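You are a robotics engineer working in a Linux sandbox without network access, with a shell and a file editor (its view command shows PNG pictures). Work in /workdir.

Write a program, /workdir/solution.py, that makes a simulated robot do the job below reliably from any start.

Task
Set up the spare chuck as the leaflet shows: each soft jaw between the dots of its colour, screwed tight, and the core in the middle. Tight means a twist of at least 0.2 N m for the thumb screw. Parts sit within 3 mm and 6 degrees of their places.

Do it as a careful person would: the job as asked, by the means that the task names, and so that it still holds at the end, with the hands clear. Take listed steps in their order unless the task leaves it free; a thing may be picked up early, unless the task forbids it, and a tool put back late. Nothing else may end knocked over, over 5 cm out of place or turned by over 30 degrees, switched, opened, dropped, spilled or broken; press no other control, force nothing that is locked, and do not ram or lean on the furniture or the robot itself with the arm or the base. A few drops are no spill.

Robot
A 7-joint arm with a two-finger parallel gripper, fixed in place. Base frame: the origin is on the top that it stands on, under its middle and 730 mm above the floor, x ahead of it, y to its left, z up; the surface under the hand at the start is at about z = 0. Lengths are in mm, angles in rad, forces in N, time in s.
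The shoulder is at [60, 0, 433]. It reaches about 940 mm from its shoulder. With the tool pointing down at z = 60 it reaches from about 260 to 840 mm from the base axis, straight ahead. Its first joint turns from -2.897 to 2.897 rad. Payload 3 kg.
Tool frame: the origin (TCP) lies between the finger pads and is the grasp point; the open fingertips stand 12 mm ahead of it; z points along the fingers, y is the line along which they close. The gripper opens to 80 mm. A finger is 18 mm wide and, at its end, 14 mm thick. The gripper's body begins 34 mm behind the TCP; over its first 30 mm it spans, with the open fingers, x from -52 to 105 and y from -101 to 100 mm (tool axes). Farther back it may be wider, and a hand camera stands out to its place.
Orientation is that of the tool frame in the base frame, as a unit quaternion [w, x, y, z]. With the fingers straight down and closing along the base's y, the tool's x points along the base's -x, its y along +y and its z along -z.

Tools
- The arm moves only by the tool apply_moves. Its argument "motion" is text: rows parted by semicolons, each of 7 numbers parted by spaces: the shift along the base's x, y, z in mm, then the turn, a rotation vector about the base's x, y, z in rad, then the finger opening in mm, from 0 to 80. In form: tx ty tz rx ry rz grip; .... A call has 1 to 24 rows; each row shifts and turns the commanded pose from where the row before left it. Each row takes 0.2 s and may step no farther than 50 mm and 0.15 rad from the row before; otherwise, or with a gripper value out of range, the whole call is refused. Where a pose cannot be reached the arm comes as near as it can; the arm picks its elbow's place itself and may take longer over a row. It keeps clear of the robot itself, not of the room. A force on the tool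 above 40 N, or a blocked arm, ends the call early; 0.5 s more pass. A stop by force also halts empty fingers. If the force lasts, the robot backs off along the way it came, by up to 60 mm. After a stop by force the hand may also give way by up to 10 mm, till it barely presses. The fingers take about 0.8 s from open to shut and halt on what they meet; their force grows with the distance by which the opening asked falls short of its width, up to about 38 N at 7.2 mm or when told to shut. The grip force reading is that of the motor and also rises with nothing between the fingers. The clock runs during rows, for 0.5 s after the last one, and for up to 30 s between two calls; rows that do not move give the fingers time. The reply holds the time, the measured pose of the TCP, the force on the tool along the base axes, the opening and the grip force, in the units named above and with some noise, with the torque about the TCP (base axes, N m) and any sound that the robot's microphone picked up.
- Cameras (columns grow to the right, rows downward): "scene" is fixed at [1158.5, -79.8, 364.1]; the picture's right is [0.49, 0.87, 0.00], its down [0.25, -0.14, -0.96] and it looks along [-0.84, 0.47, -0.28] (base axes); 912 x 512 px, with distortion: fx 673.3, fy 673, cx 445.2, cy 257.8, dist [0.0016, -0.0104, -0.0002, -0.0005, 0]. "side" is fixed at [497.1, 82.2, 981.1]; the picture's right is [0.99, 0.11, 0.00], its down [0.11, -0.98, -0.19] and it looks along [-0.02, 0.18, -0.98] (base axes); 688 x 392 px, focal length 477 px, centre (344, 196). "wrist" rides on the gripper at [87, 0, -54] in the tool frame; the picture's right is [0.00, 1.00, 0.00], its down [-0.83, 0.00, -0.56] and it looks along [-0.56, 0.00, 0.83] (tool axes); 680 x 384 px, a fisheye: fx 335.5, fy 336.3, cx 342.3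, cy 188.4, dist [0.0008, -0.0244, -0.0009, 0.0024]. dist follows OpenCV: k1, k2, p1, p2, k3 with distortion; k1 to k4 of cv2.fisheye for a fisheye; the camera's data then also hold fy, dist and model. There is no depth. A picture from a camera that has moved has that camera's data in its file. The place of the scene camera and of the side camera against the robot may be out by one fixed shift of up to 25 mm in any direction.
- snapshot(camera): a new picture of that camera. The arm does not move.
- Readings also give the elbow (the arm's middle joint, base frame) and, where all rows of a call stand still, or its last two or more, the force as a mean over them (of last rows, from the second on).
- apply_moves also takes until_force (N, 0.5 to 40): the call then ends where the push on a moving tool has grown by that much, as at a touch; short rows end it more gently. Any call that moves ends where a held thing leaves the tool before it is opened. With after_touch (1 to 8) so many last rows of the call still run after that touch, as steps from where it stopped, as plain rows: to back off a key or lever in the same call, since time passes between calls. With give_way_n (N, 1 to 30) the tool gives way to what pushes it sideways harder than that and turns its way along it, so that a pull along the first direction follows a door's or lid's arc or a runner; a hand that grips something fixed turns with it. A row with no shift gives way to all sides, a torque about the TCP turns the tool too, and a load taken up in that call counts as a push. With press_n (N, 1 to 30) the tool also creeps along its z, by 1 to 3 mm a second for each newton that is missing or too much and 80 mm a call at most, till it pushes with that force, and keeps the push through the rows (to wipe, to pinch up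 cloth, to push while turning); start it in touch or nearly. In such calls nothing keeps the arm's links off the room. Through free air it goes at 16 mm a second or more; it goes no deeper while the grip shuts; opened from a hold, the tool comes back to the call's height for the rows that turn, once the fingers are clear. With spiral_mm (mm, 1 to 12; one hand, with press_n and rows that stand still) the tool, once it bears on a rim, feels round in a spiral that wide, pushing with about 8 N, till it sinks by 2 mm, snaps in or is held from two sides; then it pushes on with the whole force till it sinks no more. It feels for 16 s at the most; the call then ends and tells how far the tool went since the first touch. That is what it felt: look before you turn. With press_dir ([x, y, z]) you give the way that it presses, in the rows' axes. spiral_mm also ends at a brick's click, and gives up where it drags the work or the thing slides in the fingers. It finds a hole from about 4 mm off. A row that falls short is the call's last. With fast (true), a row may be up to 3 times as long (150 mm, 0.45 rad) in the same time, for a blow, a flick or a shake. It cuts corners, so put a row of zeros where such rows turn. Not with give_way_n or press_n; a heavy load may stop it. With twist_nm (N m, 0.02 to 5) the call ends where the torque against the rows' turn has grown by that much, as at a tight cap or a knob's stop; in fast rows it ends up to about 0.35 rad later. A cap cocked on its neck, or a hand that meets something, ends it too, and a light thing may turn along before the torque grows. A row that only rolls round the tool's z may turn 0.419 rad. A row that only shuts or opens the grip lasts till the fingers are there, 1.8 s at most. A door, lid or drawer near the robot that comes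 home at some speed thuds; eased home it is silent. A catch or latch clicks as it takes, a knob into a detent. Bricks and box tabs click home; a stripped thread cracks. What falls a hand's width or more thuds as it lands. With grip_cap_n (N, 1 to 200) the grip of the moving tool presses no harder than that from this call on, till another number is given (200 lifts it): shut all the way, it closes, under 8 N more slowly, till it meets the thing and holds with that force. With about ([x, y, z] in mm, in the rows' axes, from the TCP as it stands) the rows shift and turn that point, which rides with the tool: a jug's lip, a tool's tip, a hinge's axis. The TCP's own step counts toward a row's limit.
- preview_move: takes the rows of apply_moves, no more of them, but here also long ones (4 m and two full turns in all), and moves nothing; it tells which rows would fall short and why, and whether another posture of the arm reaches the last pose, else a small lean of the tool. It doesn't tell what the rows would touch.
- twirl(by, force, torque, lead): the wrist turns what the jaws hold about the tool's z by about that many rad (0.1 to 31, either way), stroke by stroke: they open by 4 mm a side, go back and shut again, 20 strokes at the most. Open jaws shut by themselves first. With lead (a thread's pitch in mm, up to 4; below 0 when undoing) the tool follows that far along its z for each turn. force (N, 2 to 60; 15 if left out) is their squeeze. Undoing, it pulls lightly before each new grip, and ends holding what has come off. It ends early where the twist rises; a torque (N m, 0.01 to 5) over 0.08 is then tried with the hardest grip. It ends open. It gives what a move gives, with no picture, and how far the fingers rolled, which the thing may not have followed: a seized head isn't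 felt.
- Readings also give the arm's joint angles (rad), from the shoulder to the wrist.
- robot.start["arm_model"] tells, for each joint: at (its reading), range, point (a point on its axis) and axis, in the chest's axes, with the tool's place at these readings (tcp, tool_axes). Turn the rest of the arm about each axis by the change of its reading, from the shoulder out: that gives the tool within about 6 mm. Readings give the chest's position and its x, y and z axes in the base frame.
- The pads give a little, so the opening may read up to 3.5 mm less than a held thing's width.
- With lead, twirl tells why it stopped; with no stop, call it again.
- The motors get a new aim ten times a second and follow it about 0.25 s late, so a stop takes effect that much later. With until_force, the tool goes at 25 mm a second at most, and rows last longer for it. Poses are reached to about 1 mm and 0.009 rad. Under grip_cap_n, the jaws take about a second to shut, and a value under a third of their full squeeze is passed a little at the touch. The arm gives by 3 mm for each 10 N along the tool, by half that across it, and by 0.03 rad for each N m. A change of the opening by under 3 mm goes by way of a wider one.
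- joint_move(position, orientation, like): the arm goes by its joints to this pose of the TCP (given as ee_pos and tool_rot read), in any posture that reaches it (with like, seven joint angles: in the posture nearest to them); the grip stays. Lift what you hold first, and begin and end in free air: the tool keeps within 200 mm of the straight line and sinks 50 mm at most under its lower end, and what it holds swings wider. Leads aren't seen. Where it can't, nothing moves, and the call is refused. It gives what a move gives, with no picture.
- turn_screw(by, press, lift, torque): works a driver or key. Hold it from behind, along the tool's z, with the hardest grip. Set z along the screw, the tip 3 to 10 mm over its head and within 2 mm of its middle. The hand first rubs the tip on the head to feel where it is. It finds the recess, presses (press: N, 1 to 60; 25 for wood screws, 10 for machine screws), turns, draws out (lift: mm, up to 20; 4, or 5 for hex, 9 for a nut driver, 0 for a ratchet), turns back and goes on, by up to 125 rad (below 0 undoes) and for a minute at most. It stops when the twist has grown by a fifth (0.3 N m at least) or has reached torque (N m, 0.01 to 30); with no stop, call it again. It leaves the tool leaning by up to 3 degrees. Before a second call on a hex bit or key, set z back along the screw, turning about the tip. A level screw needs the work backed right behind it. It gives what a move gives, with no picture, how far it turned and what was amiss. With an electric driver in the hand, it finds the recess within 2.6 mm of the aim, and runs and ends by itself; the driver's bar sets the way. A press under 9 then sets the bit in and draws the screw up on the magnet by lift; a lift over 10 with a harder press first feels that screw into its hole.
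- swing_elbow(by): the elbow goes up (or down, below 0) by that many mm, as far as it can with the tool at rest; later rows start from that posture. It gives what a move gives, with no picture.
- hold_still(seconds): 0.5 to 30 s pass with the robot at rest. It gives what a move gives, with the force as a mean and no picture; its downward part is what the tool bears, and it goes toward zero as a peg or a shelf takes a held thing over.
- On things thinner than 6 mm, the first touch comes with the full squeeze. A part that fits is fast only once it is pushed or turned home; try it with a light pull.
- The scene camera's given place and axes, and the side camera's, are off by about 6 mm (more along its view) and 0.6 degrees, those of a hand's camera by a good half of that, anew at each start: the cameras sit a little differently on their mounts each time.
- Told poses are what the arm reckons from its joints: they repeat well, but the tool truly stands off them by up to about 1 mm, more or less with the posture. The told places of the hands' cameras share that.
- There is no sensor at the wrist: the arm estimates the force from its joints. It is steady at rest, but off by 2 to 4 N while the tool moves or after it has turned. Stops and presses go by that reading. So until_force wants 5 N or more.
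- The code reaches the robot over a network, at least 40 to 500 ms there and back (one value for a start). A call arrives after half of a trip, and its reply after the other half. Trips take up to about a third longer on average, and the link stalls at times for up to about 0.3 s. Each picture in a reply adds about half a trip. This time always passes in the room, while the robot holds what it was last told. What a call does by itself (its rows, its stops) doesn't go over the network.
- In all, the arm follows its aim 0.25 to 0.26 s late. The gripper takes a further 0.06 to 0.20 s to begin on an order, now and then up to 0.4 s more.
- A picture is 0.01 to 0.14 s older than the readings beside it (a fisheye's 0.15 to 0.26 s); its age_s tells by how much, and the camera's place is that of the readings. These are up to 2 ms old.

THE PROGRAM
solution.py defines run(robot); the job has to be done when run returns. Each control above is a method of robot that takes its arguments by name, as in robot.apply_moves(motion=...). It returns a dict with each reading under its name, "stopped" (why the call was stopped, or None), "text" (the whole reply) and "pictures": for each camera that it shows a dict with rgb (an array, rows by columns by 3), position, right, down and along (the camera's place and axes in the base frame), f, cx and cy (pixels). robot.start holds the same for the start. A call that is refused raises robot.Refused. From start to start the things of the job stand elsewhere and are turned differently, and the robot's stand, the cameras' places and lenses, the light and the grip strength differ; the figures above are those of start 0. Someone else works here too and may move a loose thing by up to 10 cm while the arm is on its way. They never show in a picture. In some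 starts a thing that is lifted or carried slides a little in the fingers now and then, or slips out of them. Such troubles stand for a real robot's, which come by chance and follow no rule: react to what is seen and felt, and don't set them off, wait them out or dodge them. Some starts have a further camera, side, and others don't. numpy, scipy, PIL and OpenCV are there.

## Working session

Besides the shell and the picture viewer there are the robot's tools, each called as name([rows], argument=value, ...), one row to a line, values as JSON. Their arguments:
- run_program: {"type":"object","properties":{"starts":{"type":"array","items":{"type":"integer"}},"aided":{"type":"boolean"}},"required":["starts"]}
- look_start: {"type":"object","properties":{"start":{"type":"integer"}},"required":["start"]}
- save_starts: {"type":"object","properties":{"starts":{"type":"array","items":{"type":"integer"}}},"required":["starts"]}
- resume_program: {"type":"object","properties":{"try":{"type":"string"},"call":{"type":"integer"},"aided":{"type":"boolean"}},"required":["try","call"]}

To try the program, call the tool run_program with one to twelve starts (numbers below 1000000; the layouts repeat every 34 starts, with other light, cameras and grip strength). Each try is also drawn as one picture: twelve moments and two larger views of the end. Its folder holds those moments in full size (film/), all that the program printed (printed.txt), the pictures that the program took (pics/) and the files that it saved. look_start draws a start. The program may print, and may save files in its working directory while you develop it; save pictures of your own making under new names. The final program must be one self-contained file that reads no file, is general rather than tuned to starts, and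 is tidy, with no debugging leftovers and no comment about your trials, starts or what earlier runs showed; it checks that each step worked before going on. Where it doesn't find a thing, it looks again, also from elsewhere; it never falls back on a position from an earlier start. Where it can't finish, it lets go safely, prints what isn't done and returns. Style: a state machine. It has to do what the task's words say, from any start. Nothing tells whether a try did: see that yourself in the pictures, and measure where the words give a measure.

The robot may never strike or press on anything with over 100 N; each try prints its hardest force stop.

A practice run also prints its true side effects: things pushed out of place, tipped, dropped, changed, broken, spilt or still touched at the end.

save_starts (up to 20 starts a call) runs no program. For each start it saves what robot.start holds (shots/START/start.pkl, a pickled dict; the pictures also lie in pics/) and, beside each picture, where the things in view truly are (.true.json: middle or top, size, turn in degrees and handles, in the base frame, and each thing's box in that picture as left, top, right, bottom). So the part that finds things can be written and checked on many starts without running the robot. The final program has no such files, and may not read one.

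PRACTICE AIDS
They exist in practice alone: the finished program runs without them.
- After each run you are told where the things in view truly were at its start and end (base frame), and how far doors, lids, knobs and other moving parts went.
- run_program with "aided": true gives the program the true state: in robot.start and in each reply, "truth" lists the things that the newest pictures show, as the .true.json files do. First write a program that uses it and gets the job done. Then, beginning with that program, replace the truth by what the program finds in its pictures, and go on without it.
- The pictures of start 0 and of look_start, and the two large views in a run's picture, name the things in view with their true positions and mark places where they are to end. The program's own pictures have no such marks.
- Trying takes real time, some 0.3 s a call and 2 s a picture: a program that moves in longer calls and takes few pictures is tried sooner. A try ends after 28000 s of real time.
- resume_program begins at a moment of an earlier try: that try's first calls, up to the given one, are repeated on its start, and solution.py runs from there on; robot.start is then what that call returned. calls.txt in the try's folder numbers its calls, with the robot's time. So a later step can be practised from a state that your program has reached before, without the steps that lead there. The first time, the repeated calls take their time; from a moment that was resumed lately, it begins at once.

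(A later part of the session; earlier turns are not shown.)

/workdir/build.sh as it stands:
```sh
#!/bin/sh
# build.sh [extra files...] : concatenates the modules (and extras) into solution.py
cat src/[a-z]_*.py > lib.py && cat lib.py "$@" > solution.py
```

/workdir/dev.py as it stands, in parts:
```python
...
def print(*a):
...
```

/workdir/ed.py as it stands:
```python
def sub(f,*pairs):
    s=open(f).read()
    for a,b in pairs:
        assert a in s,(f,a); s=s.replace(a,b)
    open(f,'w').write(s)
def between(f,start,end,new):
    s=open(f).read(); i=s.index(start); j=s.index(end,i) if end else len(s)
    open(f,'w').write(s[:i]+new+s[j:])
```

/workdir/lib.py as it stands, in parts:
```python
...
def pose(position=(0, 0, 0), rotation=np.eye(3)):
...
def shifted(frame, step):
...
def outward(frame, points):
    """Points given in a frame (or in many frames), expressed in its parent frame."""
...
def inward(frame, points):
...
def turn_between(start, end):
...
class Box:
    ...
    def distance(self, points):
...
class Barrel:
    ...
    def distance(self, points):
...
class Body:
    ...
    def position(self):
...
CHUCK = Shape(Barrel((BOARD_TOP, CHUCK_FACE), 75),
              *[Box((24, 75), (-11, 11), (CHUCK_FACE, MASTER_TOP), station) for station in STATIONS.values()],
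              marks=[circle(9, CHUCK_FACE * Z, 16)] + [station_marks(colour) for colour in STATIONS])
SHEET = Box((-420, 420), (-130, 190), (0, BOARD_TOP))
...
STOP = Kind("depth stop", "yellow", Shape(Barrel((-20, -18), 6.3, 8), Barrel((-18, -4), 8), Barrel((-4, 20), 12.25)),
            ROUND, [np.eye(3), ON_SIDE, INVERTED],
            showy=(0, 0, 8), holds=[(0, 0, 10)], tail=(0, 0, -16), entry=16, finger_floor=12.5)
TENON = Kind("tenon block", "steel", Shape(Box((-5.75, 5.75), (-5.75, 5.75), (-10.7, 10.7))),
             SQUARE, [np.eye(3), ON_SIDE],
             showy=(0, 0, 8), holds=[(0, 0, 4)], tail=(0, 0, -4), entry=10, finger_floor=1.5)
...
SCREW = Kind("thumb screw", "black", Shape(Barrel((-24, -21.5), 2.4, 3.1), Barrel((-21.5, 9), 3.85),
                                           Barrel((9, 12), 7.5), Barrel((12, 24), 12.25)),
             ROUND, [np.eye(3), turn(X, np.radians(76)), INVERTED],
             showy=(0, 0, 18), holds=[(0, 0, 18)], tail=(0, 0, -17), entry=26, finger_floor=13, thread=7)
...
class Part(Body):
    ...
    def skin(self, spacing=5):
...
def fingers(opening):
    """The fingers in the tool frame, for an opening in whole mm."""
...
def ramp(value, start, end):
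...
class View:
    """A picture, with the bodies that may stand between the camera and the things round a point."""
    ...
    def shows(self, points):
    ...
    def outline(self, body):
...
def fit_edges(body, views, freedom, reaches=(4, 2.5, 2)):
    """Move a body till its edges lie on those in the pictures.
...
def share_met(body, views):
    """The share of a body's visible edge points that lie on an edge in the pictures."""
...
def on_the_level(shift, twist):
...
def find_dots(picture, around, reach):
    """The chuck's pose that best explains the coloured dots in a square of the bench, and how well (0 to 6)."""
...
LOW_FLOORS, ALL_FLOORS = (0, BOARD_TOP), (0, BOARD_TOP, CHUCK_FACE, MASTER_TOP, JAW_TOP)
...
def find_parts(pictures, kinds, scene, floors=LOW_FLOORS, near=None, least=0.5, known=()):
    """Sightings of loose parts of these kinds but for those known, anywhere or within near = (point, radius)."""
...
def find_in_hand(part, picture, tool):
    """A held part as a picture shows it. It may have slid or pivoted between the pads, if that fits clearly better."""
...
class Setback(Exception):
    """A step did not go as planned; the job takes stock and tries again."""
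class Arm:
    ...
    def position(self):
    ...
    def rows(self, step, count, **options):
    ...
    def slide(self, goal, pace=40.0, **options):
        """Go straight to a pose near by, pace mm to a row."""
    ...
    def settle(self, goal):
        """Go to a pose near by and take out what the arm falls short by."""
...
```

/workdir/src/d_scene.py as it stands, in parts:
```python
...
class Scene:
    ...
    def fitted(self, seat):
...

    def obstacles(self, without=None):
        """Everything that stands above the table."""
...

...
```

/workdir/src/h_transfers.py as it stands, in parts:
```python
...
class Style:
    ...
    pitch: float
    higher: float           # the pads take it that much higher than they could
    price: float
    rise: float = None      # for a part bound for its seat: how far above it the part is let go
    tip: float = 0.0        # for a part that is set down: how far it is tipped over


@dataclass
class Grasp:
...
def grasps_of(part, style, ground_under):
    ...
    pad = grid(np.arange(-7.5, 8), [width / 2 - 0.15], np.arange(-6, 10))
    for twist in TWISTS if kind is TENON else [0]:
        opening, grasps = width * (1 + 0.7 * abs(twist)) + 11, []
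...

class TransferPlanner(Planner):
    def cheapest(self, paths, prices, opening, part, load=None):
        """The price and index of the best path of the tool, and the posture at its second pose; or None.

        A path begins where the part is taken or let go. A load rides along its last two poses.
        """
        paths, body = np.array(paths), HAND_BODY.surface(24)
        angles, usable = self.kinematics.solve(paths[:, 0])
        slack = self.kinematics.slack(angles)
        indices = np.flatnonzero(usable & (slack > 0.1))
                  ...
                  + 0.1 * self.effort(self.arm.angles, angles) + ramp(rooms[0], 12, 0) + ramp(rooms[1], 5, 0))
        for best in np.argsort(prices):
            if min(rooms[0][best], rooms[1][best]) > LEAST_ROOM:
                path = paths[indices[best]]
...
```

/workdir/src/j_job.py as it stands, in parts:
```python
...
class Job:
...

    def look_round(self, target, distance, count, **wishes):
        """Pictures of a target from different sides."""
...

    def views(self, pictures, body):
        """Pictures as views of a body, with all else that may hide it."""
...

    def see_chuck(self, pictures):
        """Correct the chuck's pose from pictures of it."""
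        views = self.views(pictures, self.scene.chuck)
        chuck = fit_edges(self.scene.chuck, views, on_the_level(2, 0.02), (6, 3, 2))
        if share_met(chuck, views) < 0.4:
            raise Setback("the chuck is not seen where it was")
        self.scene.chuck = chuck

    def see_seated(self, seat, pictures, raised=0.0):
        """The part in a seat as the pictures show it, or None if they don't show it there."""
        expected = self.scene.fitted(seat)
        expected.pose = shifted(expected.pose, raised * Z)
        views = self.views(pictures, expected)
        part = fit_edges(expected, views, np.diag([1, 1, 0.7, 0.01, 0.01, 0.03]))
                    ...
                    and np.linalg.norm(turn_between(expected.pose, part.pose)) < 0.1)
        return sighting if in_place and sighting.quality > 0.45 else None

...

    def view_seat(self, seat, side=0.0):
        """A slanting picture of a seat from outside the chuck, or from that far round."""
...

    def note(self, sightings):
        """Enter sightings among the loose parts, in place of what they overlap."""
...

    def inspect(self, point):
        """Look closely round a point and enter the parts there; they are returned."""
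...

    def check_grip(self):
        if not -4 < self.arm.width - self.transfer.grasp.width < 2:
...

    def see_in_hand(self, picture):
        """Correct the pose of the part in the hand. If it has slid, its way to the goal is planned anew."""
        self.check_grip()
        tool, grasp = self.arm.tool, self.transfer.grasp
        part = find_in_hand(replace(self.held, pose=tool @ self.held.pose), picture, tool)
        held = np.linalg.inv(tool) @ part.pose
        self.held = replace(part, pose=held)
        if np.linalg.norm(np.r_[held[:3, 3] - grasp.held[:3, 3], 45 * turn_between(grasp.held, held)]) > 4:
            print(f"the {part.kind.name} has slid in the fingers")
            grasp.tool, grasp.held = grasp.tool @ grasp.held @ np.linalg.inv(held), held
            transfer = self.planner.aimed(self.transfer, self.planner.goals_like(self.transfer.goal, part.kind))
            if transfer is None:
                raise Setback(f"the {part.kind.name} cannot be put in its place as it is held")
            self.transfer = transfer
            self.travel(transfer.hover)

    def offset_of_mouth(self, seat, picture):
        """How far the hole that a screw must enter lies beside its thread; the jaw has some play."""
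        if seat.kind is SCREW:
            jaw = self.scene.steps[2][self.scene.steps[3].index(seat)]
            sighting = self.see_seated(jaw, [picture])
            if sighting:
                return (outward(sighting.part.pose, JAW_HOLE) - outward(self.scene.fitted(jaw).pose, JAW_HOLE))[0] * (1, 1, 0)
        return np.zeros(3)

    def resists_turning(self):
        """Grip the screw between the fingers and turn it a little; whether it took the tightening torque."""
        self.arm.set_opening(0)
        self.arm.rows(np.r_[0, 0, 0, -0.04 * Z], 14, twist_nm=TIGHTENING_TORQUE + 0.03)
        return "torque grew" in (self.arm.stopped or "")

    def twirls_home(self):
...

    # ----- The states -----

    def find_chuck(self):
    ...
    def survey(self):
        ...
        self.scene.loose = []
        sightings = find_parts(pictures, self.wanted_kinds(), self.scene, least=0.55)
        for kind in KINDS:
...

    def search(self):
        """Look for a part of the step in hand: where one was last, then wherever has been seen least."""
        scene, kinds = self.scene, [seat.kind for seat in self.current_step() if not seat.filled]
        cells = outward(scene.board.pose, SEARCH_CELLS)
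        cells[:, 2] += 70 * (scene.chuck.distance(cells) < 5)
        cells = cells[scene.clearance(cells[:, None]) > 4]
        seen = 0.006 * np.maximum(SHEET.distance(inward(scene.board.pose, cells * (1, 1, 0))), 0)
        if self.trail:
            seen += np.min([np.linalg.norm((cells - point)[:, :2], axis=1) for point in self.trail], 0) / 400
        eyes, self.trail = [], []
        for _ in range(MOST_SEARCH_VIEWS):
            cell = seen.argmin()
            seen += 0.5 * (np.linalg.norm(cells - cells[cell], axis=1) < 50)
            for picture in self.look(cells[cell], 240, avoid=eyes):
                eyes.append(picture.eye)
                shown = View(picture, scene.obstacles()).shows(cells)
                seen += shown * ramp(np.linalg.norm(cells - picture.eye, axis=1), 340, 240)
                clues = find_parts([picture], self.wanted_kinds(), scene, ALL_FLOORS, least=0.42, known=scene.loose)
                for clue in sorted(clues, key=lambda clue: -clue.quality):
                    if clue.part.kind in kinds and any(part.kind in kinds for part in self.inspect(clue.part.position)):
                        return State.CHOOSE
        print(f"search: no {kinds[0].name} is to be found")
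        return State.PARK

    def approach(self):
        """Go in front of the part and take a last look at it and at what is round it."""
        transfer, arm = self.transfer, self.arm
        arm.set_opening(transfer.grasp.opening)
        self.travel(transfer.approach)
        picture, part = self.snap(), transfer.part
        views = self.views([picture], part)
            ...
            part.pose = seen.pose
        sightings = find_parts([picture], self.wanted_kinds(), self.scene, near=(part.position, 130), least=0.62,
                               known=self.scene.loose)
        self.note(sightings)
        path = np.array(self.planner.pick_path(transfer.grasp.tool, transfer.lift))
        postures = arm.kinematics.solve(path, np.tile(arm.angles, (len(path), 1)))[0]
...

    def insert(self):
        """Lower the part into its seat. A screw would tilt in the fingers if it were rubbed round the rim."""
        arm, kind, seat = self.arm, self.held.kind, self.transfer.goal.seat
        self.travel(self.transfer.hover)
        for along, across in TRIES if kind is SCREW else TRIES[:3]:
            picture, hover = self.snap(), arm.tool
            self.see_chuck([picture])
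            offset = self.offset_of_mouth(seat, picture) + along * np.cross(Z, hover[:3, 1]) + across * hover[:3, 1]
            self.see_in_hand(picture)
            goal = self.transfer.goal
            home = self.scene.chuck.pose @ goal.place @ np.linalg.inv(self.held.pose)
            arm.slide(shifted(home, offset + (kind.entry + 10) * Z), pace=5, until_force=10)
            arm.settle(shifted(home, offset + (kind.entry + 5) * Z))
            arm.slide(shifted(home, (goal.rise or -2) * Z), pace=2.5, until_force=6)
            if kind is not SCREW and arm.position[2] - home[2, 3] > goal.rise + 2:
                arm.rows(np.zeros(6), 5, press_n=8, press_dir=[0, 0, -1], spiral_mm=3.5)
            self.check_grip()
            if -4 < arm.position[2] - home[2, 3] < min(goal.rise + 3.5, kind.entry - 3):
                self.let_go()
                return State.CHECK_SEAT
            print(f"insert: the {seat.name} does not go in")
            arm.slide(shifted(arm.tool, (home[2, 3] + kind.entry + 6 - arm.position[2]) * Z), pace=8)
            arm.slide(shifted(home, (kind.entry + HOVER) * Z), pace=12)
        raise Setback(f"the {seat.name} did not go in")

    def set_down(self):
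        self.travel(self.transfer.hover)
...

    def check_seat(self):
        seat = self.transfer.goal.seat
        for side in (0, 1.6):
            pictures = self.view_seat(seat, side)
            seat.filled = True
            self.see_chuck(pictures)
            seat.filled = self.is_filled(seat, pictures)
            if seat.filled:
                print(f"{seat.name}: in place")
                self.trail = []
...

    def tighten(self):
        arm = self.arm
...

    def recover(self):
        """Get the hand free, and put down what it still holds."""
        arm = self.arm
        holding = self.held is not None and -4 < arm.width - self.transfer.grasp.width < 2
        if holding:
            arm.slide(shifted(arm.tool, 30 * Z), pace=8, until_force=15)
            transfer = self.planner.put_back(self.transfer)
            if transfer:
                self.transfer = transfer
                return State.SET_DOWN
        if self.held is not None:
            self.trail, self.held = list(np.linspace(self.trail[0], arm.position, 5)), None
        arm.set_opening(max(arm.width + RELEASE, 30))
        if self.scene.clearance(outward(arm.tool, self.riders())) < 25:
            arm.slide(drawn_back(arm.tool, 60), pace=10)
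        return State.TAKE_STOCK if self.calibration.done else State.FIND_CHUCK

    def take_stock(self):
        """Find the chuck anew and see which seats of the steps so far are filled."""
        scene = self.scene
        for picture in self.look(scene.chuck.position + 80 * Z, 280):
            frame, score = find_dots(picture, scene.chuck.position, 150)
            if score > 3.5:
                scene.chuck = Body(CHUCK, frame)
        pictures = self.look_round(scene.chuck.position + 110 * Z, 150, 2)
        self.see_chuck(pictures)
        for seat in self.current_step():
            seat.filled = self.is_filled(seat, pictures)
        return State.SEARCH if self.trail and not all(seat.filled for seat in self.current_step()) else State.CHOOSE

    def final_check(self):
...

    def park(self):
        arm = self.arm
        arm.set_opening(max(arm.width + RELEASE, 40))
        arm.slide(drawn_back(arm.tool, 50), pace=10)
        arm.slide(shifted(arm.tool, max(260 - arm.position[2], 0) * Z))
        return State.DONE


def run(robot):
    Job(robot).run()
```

View /workdir/pics/m.png

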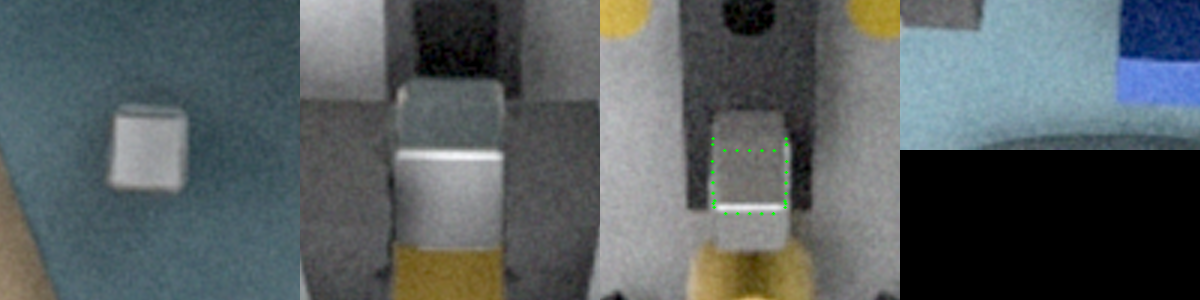

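```bash
cd /workdir; python - <<'E'
from ed import *
f='src/j_job.py'
between(f,'    def see_chuck(self, pictures):','    def see_seated','''    def see_chuck(self, pictures):
        """Correct the chuck's pose from pictures of it, if they show enough of it."""
        views = self.views(pictures, self.scene.chuck)
        if sum(len(view.outline(self.scene.chuck).points) for view in views) < 100:
            return
        chuck = fit_edges(self.scene.chuck, views, on_the_level(2, 0.02), (6, 3, 2))
        share = share_met(chuck, views)
        if share < 0.3:
            raise Setback("the chuck is not seen where it was")
        if share > 0.5:
            self.scene.chuck = chuck

''')
sub(f,('sighting.quality > 0.45 else None','sighting.quality > (0.55 if seat.kind is TENON else 0.45) else None'))
between(f,'    def view_seat(self, seat, side=0.0):','    def note(self','''    def examine(self, seat):
        """Look at a seat from outside the chuck, then from the sides, till its part is seen in it; whether it is."""
        place = self.scene.fitted(seat)
        heading = np.arctan2(place.pose[1, 0], place.pose[0, 0]) + np.pi
        top = place.position * (1, 1, 0) + Z * (place.skin()[:, 2].max() + 8)
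        seat.filled = True      # the hand keeps clear of what may be there
        for side in (0, 1.6, -1.6):
            pictures = self.look(top, 150, slant=0.6, heading=heading + side)
            self.see_chuck(pictures)
            if pictures and self.is_filled(seat, pictures):
                return True
        seat.filled, self.trail = False, [place.position] + self.trail
        return False

    def review(self, count):
        """Look round the chuck, and closer at each seat of the steps so far that is not as it is thought to be."""
        scene = self.scene
        pictures = self.look_round(scene.chuck.position + 120 * Z, 150, count)
        if not pictures:
            raise Setback("the camera cannot be brought to the chuck")
        self.see_chuck(pictures)
        for seat in scene.seats:
            due = seat.filled or seat in self.current_step()
            if due and not scene.covers(seat) and self.is_filled(seat, pictures) != seat.filled:
                self.examine(seat)
        self.tight = [seat for seat in self.tight if seat.filled]

''')
between(f,'    def inspect(self, point):','    def check_grip','''    def inspect(self, point, avoid):
        """Look closely round a point and enter the parts there; they are returned."""
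        pictures = self.look_round(point, 190, 2, avoid)
        sightings = find_parts(pictures, self.wanted_kinds(), self.scene, ALL_FLOORS, near=(point, 130), least=0.54)
        self.note(sightings)
        self.fresh += [sighting.part for sighting in sightings]
        avoid += [picture.eye for picture in pictures]
        return [sighting.part for sighting in sightings]

''')
between(f,'    def look_round(','    def views(','''    def look_round(self, target, distance, count, avoid=()):
        """Pictures of a target from different sides, away from the places to avoid."""
        pictures = []
        for _ in range(count):
            pictures += self.look(target, distance, slant=0.45, avoid=[*avoid, *(picture.eye for picture in pictures)])
        return pictures

''')
between(f,'    def see_in_hand(','    def offset_of_mouth','''    def see_in_hand(self, picture):
        """Correct the pose of the part in the hand. If it has slid, its way to the goal is planned anew."""
        self.check_grip()
        tool, grasp = self.arm.tool, self.transfer.grasp
        part = find_in_hand(replace(self.held, pose=tool @ self.held.pose), picture, tool)
        held = np.linalg.inv(tool) @ part.pose
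        self.held = replace(part, pose=held)
        if np.linalg.norm(np.r_[held[:3, 3] - grasp.held[:3, 3], 45 * turn_between(grasp.held, held)]) > 4:
            print(f"the {part.kind.name} has slid in the fingers")
            grasp.tool, grasp.held, grasp.slid = grasp.tool @ grasp.held @ np.linalg.inv(held), held, True
            transfer = self.planner.aimed(self.transfer, self.planner.goals_like(self.transfer.goal, part.kind))
            if transfer is None:
                raise Setback(f"the {part.kind.name} cannot be put in its place as it is held")
            self.transfer = transfer
            self.travel(transfer.hover)

    def sinks_in(self, home):
        """Lower the part in the hand till it bears, feeling for its seat if need be; whether it is in.

        A part that has slid may hang higher or lower than it looks. A screw is not rubbed round the rim,
        as it would tilt in the fingers.
        """
        arm, kind, rise, slid = self.arm, self.held.kind, self.transfer.goal.rise, self.transfer.grasp.slid
        arm.slide(shifted(home, ((rise or -2) - 5 * slid) * Z), pace=2.5, until_force=6)
        if kind is not SCREW and (slid or arm.position[2] - home[2, 3] > rise + 2):
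            arm.rows(np.zeros(6), 5, press_n=8, press_dir=[0, 0, -1], spiral_mm=3.5)
            if "sank" not in (arm.stopped or ""):
                return False
        return -4 - 4 * slid < arm.position[2] - home[2, 3] < min(rise + 3.5 + 2 * slid, kind.entry - 3)

''')
between(f,'    def search(self):','    def approach','''    def search(self):
        """Look for a part of the step in hand: where one was last, then wherever has been seen least."""
        scene, kinds = self.scene, [seat.kind for seat in self.current_step() if not seat.filled]
        cells = outward(scene.board.pose, SEARCH_CELLS)
        cells[:, 2] += 70 * (scene.chuck.distance(cells) < 5)
        cells = cells[scene.clearance(cells[:, None]) > 4]
        seen = 0.006 * np.maximum(SHEET.distance(inward(scene.board.pose, cells * (1, 1, 0))), 0)
        if self.trail:
            seen += np.min([np.linalg.norm((cells - point)[:, :2], axis=1) for point in self.trail], 0) / 400
        eyes, close_eyes, inspected, self.trail = [], [], [], []
        for _ in range(MOST_SEARCH_VIEWS):
            cell = seen.argmin()
            seen += 0.5 * (np.linalg.norm(cells - cells[cell], axis=1) < 50)
            for picture in self.look(cells[cell], 240, avoid=eyes):
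                eyes.append(picture.eye)
                shown = View(picture, scene.obstacles()).shows(cells)
                seen += shown * ramp(np.linalg.norm(cells - picture.eye, axis=1), 340, 240)
                clues = find_parts([picture], self.wanted_kinds(), scene, ALL_FLOORS, least=0.45, known=scene.loose)
                for clue in sorted(clues, key=lambda clue: -clue.quality):
                    point = clue.part.position
                    if clue.part.kind in kinds and sum(np.linalg.norm(point - other) < 25 for other in inspected) < 2:
                        inspected.append(point)
                        if any(part.kind in kinds for part in self.inspect(point, close_eyes)):
                            return State.CHOOSE
        if not eyes:
            raise Setback("the camera cannot be brought over the bench")
        print(f"search: no {kinds[0].name} is to be found")
        return State.PARK

''')
sub(f,('''        sightings = find_parts([picture], self.wanted_kinds(), self.scene, near=(part.position, 130), least=0.62,
                               known=self.scene.loose)
        self.note(sightings)
''','''        kinds = [kind for kind in self.wanted_kinds() if kind is not TENON]     # one picture is too little for those
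        self.note(find_parts([picture], kinds, self.scene, near=(part.position, 130), least=0.62, known=self.scene.loose))
'''))
between(f,'    def insert(self):','    def set_down','''    def insert(self):
        """Bring the part over its seat, look at both, and lower it in."""
        arm, kind, seat = self.arm, self.held.kind, self.transfer.goal.seat
        self.travel(self.transfer.hover)
        for along, across in TRIES if kind is SCREW else TRIES[:3]:
            picture, hover = self.snap(), arm.tool
            self.see_chuck([picture])
            offset = self.offset_of_mouth(seat, picture) + along * np.cross(Z, hover[:3, 1]) + across * hover[:3, 1]
            self.see_in_hand(picture)
            home = self.scene.chuck.pose @ self.transfer.goal.place @ np.linalg.inv(self.held.pose)
            arm.slide(shifted(home, offset + (kind.entry + 10) * Z), pace=5, until_force=10)
            arm.settle(shifted(home, offset + (kind.entry + 5) * Z))
            inside = self.sinks_in(home)
            self.check_grip()
            if inside:
                self.let_go()
                return State.CHECK_SEAT
            print(f"insert: the {seat.name} does not go in")
            arm.slide(shifted(arm.tool, (home[2, 3] + kind.entry + 6 - arm.position[2]) * Z), pace=8)
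            arm.slide(shifted(home, (kind.entry + HOVER) * Z), pace=12)
        raise Setback(f"the {seat.name} did not go in")

''')
between(f,'    def check_seat(self):','    def tighten','''    def check_seat(self):
        seat, self.trail = self.transfer.goal.seat, []
        if not self.examine(seat):
            raise Setback(f"the {seat.name} is not seen in its place")
        print(f"{seat.name}: in place")
        self.planner.mishaps = []
        return State.CHOOSE

''')
between(f,'    def recover(self):','    def park','''    def recover(self):
        """Get the hand free, and put down what it still holds."""
        arm = self.arm
        if self.transfer:
            self.planner.shun(self.transfer)
        if self.held is not None and -4 < arm.width - self.transfer.grasp.width < 2:
            arm.slide(shifted(arm.tool, 30 * Z), pace=8, until_force=15)
            transfer = self.planner.put_back(self.transfer)
            if transfer:
                self.transfer = transfer
                return State.SET_DOWN
        if self.held is not None:
            self.trail, self.held = list(np.linspace(self.trail[0], arm.position, 5)), None
        self.withdraw()
        return State.TAKE_STOCK if self.calibration.done else State.FIND_CHUCK

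    def take_stock(self):
        """Find the chuck anew and see which seats are filled."""
        for picture in self.look(self.scene.chuck.position + 80 * Z, 280):
            frame, score = find_dots(picture, self.scene.chuck.position, 150)
            if score > 3.5:
                self.scene.chuck = Body(CHUCK, frame)
        self.review(2)
        return State.SEARCH if self.trail and not all(seat.filled for seat in self.current_step()) else State.CHOOSE

    def final_check(self):
        self.review(3)
        return State.CHOOSE if self.current_step() else State.PARK

''')
between(f,'    def park(self):','def run(robot)','''    def park(self):
        self.withdraw()
        return State.DONE


''')
sub(f,('''    # ----- The states -----
''','''    def withdraw(self):
        """Open the fingers, draw them back from what is near, and raise the hand."""
        arm = self.arm
        arm.set_opening(max(arm.width + RELEASE, 30))
        if self.scene.clearance(outward(arm.tool, self.riders())) < 25:
            arm.slide(drawn_back(arm.tool, 60), pace=10, until_force=15)
        arm.slide(shifted(arm.tool, max(230 - arm.position[2], 0) * Z))

    # ----- The states -----
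'''),("self.scene, least=0.55)","self.scene, least=0.52)"))
sub('src/d_scene.py',('''    def obstacles(self''','''    def covers(self, seat):
        """Whether a later part hides the part in a seat."""
        return seat.kind in (STOP, TENON) and any(
            other.filled and other.place[2, 3] > seat.place[2, 3] and np.linalg.norm((other.place - seat.place)[:2, 3]) < 15
            for other in self.seats)

    def obstacles(self'''))
g='src/h_transfers.py'
sub(g,('''    price: float


@dataclass
class Goal:''','''    price: float
    slid: bool = False      # the part has moved between the pads since


@dataclass
class Goal:'''),('''class TransferPlanner(Planner):
''','''class TransferPlanner(Planner):
    def __init__(self, arm, scene):
        super().__init__(arm, scene)
        self.mishaps = []       # poses of the tool in transfers that failed; the like of them cost more

    def shun(self, transfer):
        self.mishaps += [transfer.grasp.tool, transfer.goal.pose @ np.linalg.inv(transfer.grasp.held)]

'''),('''        for best in np.argsort(prices):
''','''        for mishap in self.mishaps if len(ends) else []:
            gaps = np.c_[(ends - mishap)[:, :3, 3] / 40, turn_between(mishap, ends) / 0.3]
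            prices += 0.7 * np.exp(-(gaps ** 2).sum(1))
        for best in np.argsort(prices):
'''),('''    for twist in TWISTS if kind is TENON else [0]:''','''    by_its_end = style.rise is not None and abs(part.pose[2, 2]) < 0.5      # a twist would squeeze it out
    for twist in TWISTS if kind is TENON and not by_its_end else [0]:'''))
E
./build.sh; export OMP_NUM_THREADS=1 OPENBLAS_NUM_THREADS=1; cat t9.py; (timeout 500 python t9.py 0 9 > o1.txt & timeout 500 python t9.py 15 20 > o2.txt; wait); cat o1.txt o2.txt | cut -c1-400
```

```text
from data import *
from tools_truth import truth
import time,sys
from multiprocessing import Pool
class R:
    def __init__(s,st): s.start=st
def part_of(t):
    k=KINDS[t['name']]; Rz=turn(Z,np.radians(t['yaw'])); c=np.array(t['centre'],float)
    Rr=Rz@(INVERTED if t['tilt']>150 else k.rests[1] if t['tilt']>30 else np.eye(3))
    p=Part(k.shape,pose(c,Rr),k); fl=0 if t['foot_top_z'][0]<4 else 8
    p.pose[2,3]+=fl-p.skin()[:,2].min(); return p
def setup(s):
    st=pickle.load(open(f'shots/{s}/start.pkl','rb')); st.setdefault('stopped',None); arm=Arm(R(st)); sc=Scene(); T=truth(s)
    ch=[t for t in T if t['name']=='spare chuck']
    if not ch: return None
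    f=pose((*ch[0]['centre'][:2],0),turn(Z,np.radians(ch[0]['yaw']))); sc.chuck=Body(CHUCK,f); sc.board=Body(BOARD,f)
    sc.loose=[part_of(t) for t in T if t['name'] in KINDS]
    return arm,sc,TransferPlanner(arm,sc)
def desc(t): 
    g=t.grasp; return '%s p%.0f>%.0f r%.0f $%.1f'%(t.part.kind.name[:3],np.degrees(tilt_of(g.tool))*np.sign(g.tool[2,0]+1e-9),np.degrees(tilt_of(t.goal.pose@np.linalg.inv(g.held))),t.goal.rise,t.price)
def one(s):
    x=setup(s)
    if x is None: return f'{s} -'
    arm,sc,pl=x; out=[]; t0=time.time()
    for step in sc.steps:
        for p in sorted([p for p in sc.loose if any(p.kind is q.kind for q in step)],key=lambda p:abs(p.pose[2,2])):
            seats=[q for q in step if q.kind is p.kind and not q.filled]
            for k in range(3):
                t=pl.to_seat(p,seats) if p.pose[2,2]>-.5 else None
                if t: break
                u=pl.to_board(p)
                if not u: break
                out.append('STAGE '+desc(u)); 
                if p.pose[2,2]<-.5:
                    h=np.arctan2(u.goal.pose[1,2],u.goal.pose[0,2]); p.pose=pose(u.goal.pose[:3,3],turn(Z,h+np.pi/2)@p.kind.rests[1]); p.pose[2,3]+=8-p.skin()[:,2].min()
                else: p.pose=u.goal.pose
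            if t:
                t.goal.seat.filled=True
                if t.price>1.6: out.append(desc(t))
            else: out.append('FAIL %s %s'%(p.kind.name,p.position.round())); seats[0].filled=True
            sc.loose.remove(p)
    return '%d %.0fs '%(s,time.time()-t0)+'; '.join(out)
if __name__=='__main__':
    for l in Pool(2).map(one,[int(a) for a in sys.argv[1:]] or range(34),1): print(l)
0 7s ten p40>50 r5 $7.2
9 8s STAGE ten p40>40 r0 $5.8; ten p40>50 r5 $6.6
15 14s STAGE ten p0>0 r0 $3.2; ten p35>55 r5 $7.2; ten p50>50 r2 $8.4
20 -
```

```bash
cd /workdir; ./build.sh dev.py; python -c "import solution"; rm -f log.txt
```

```text
(no output)
```

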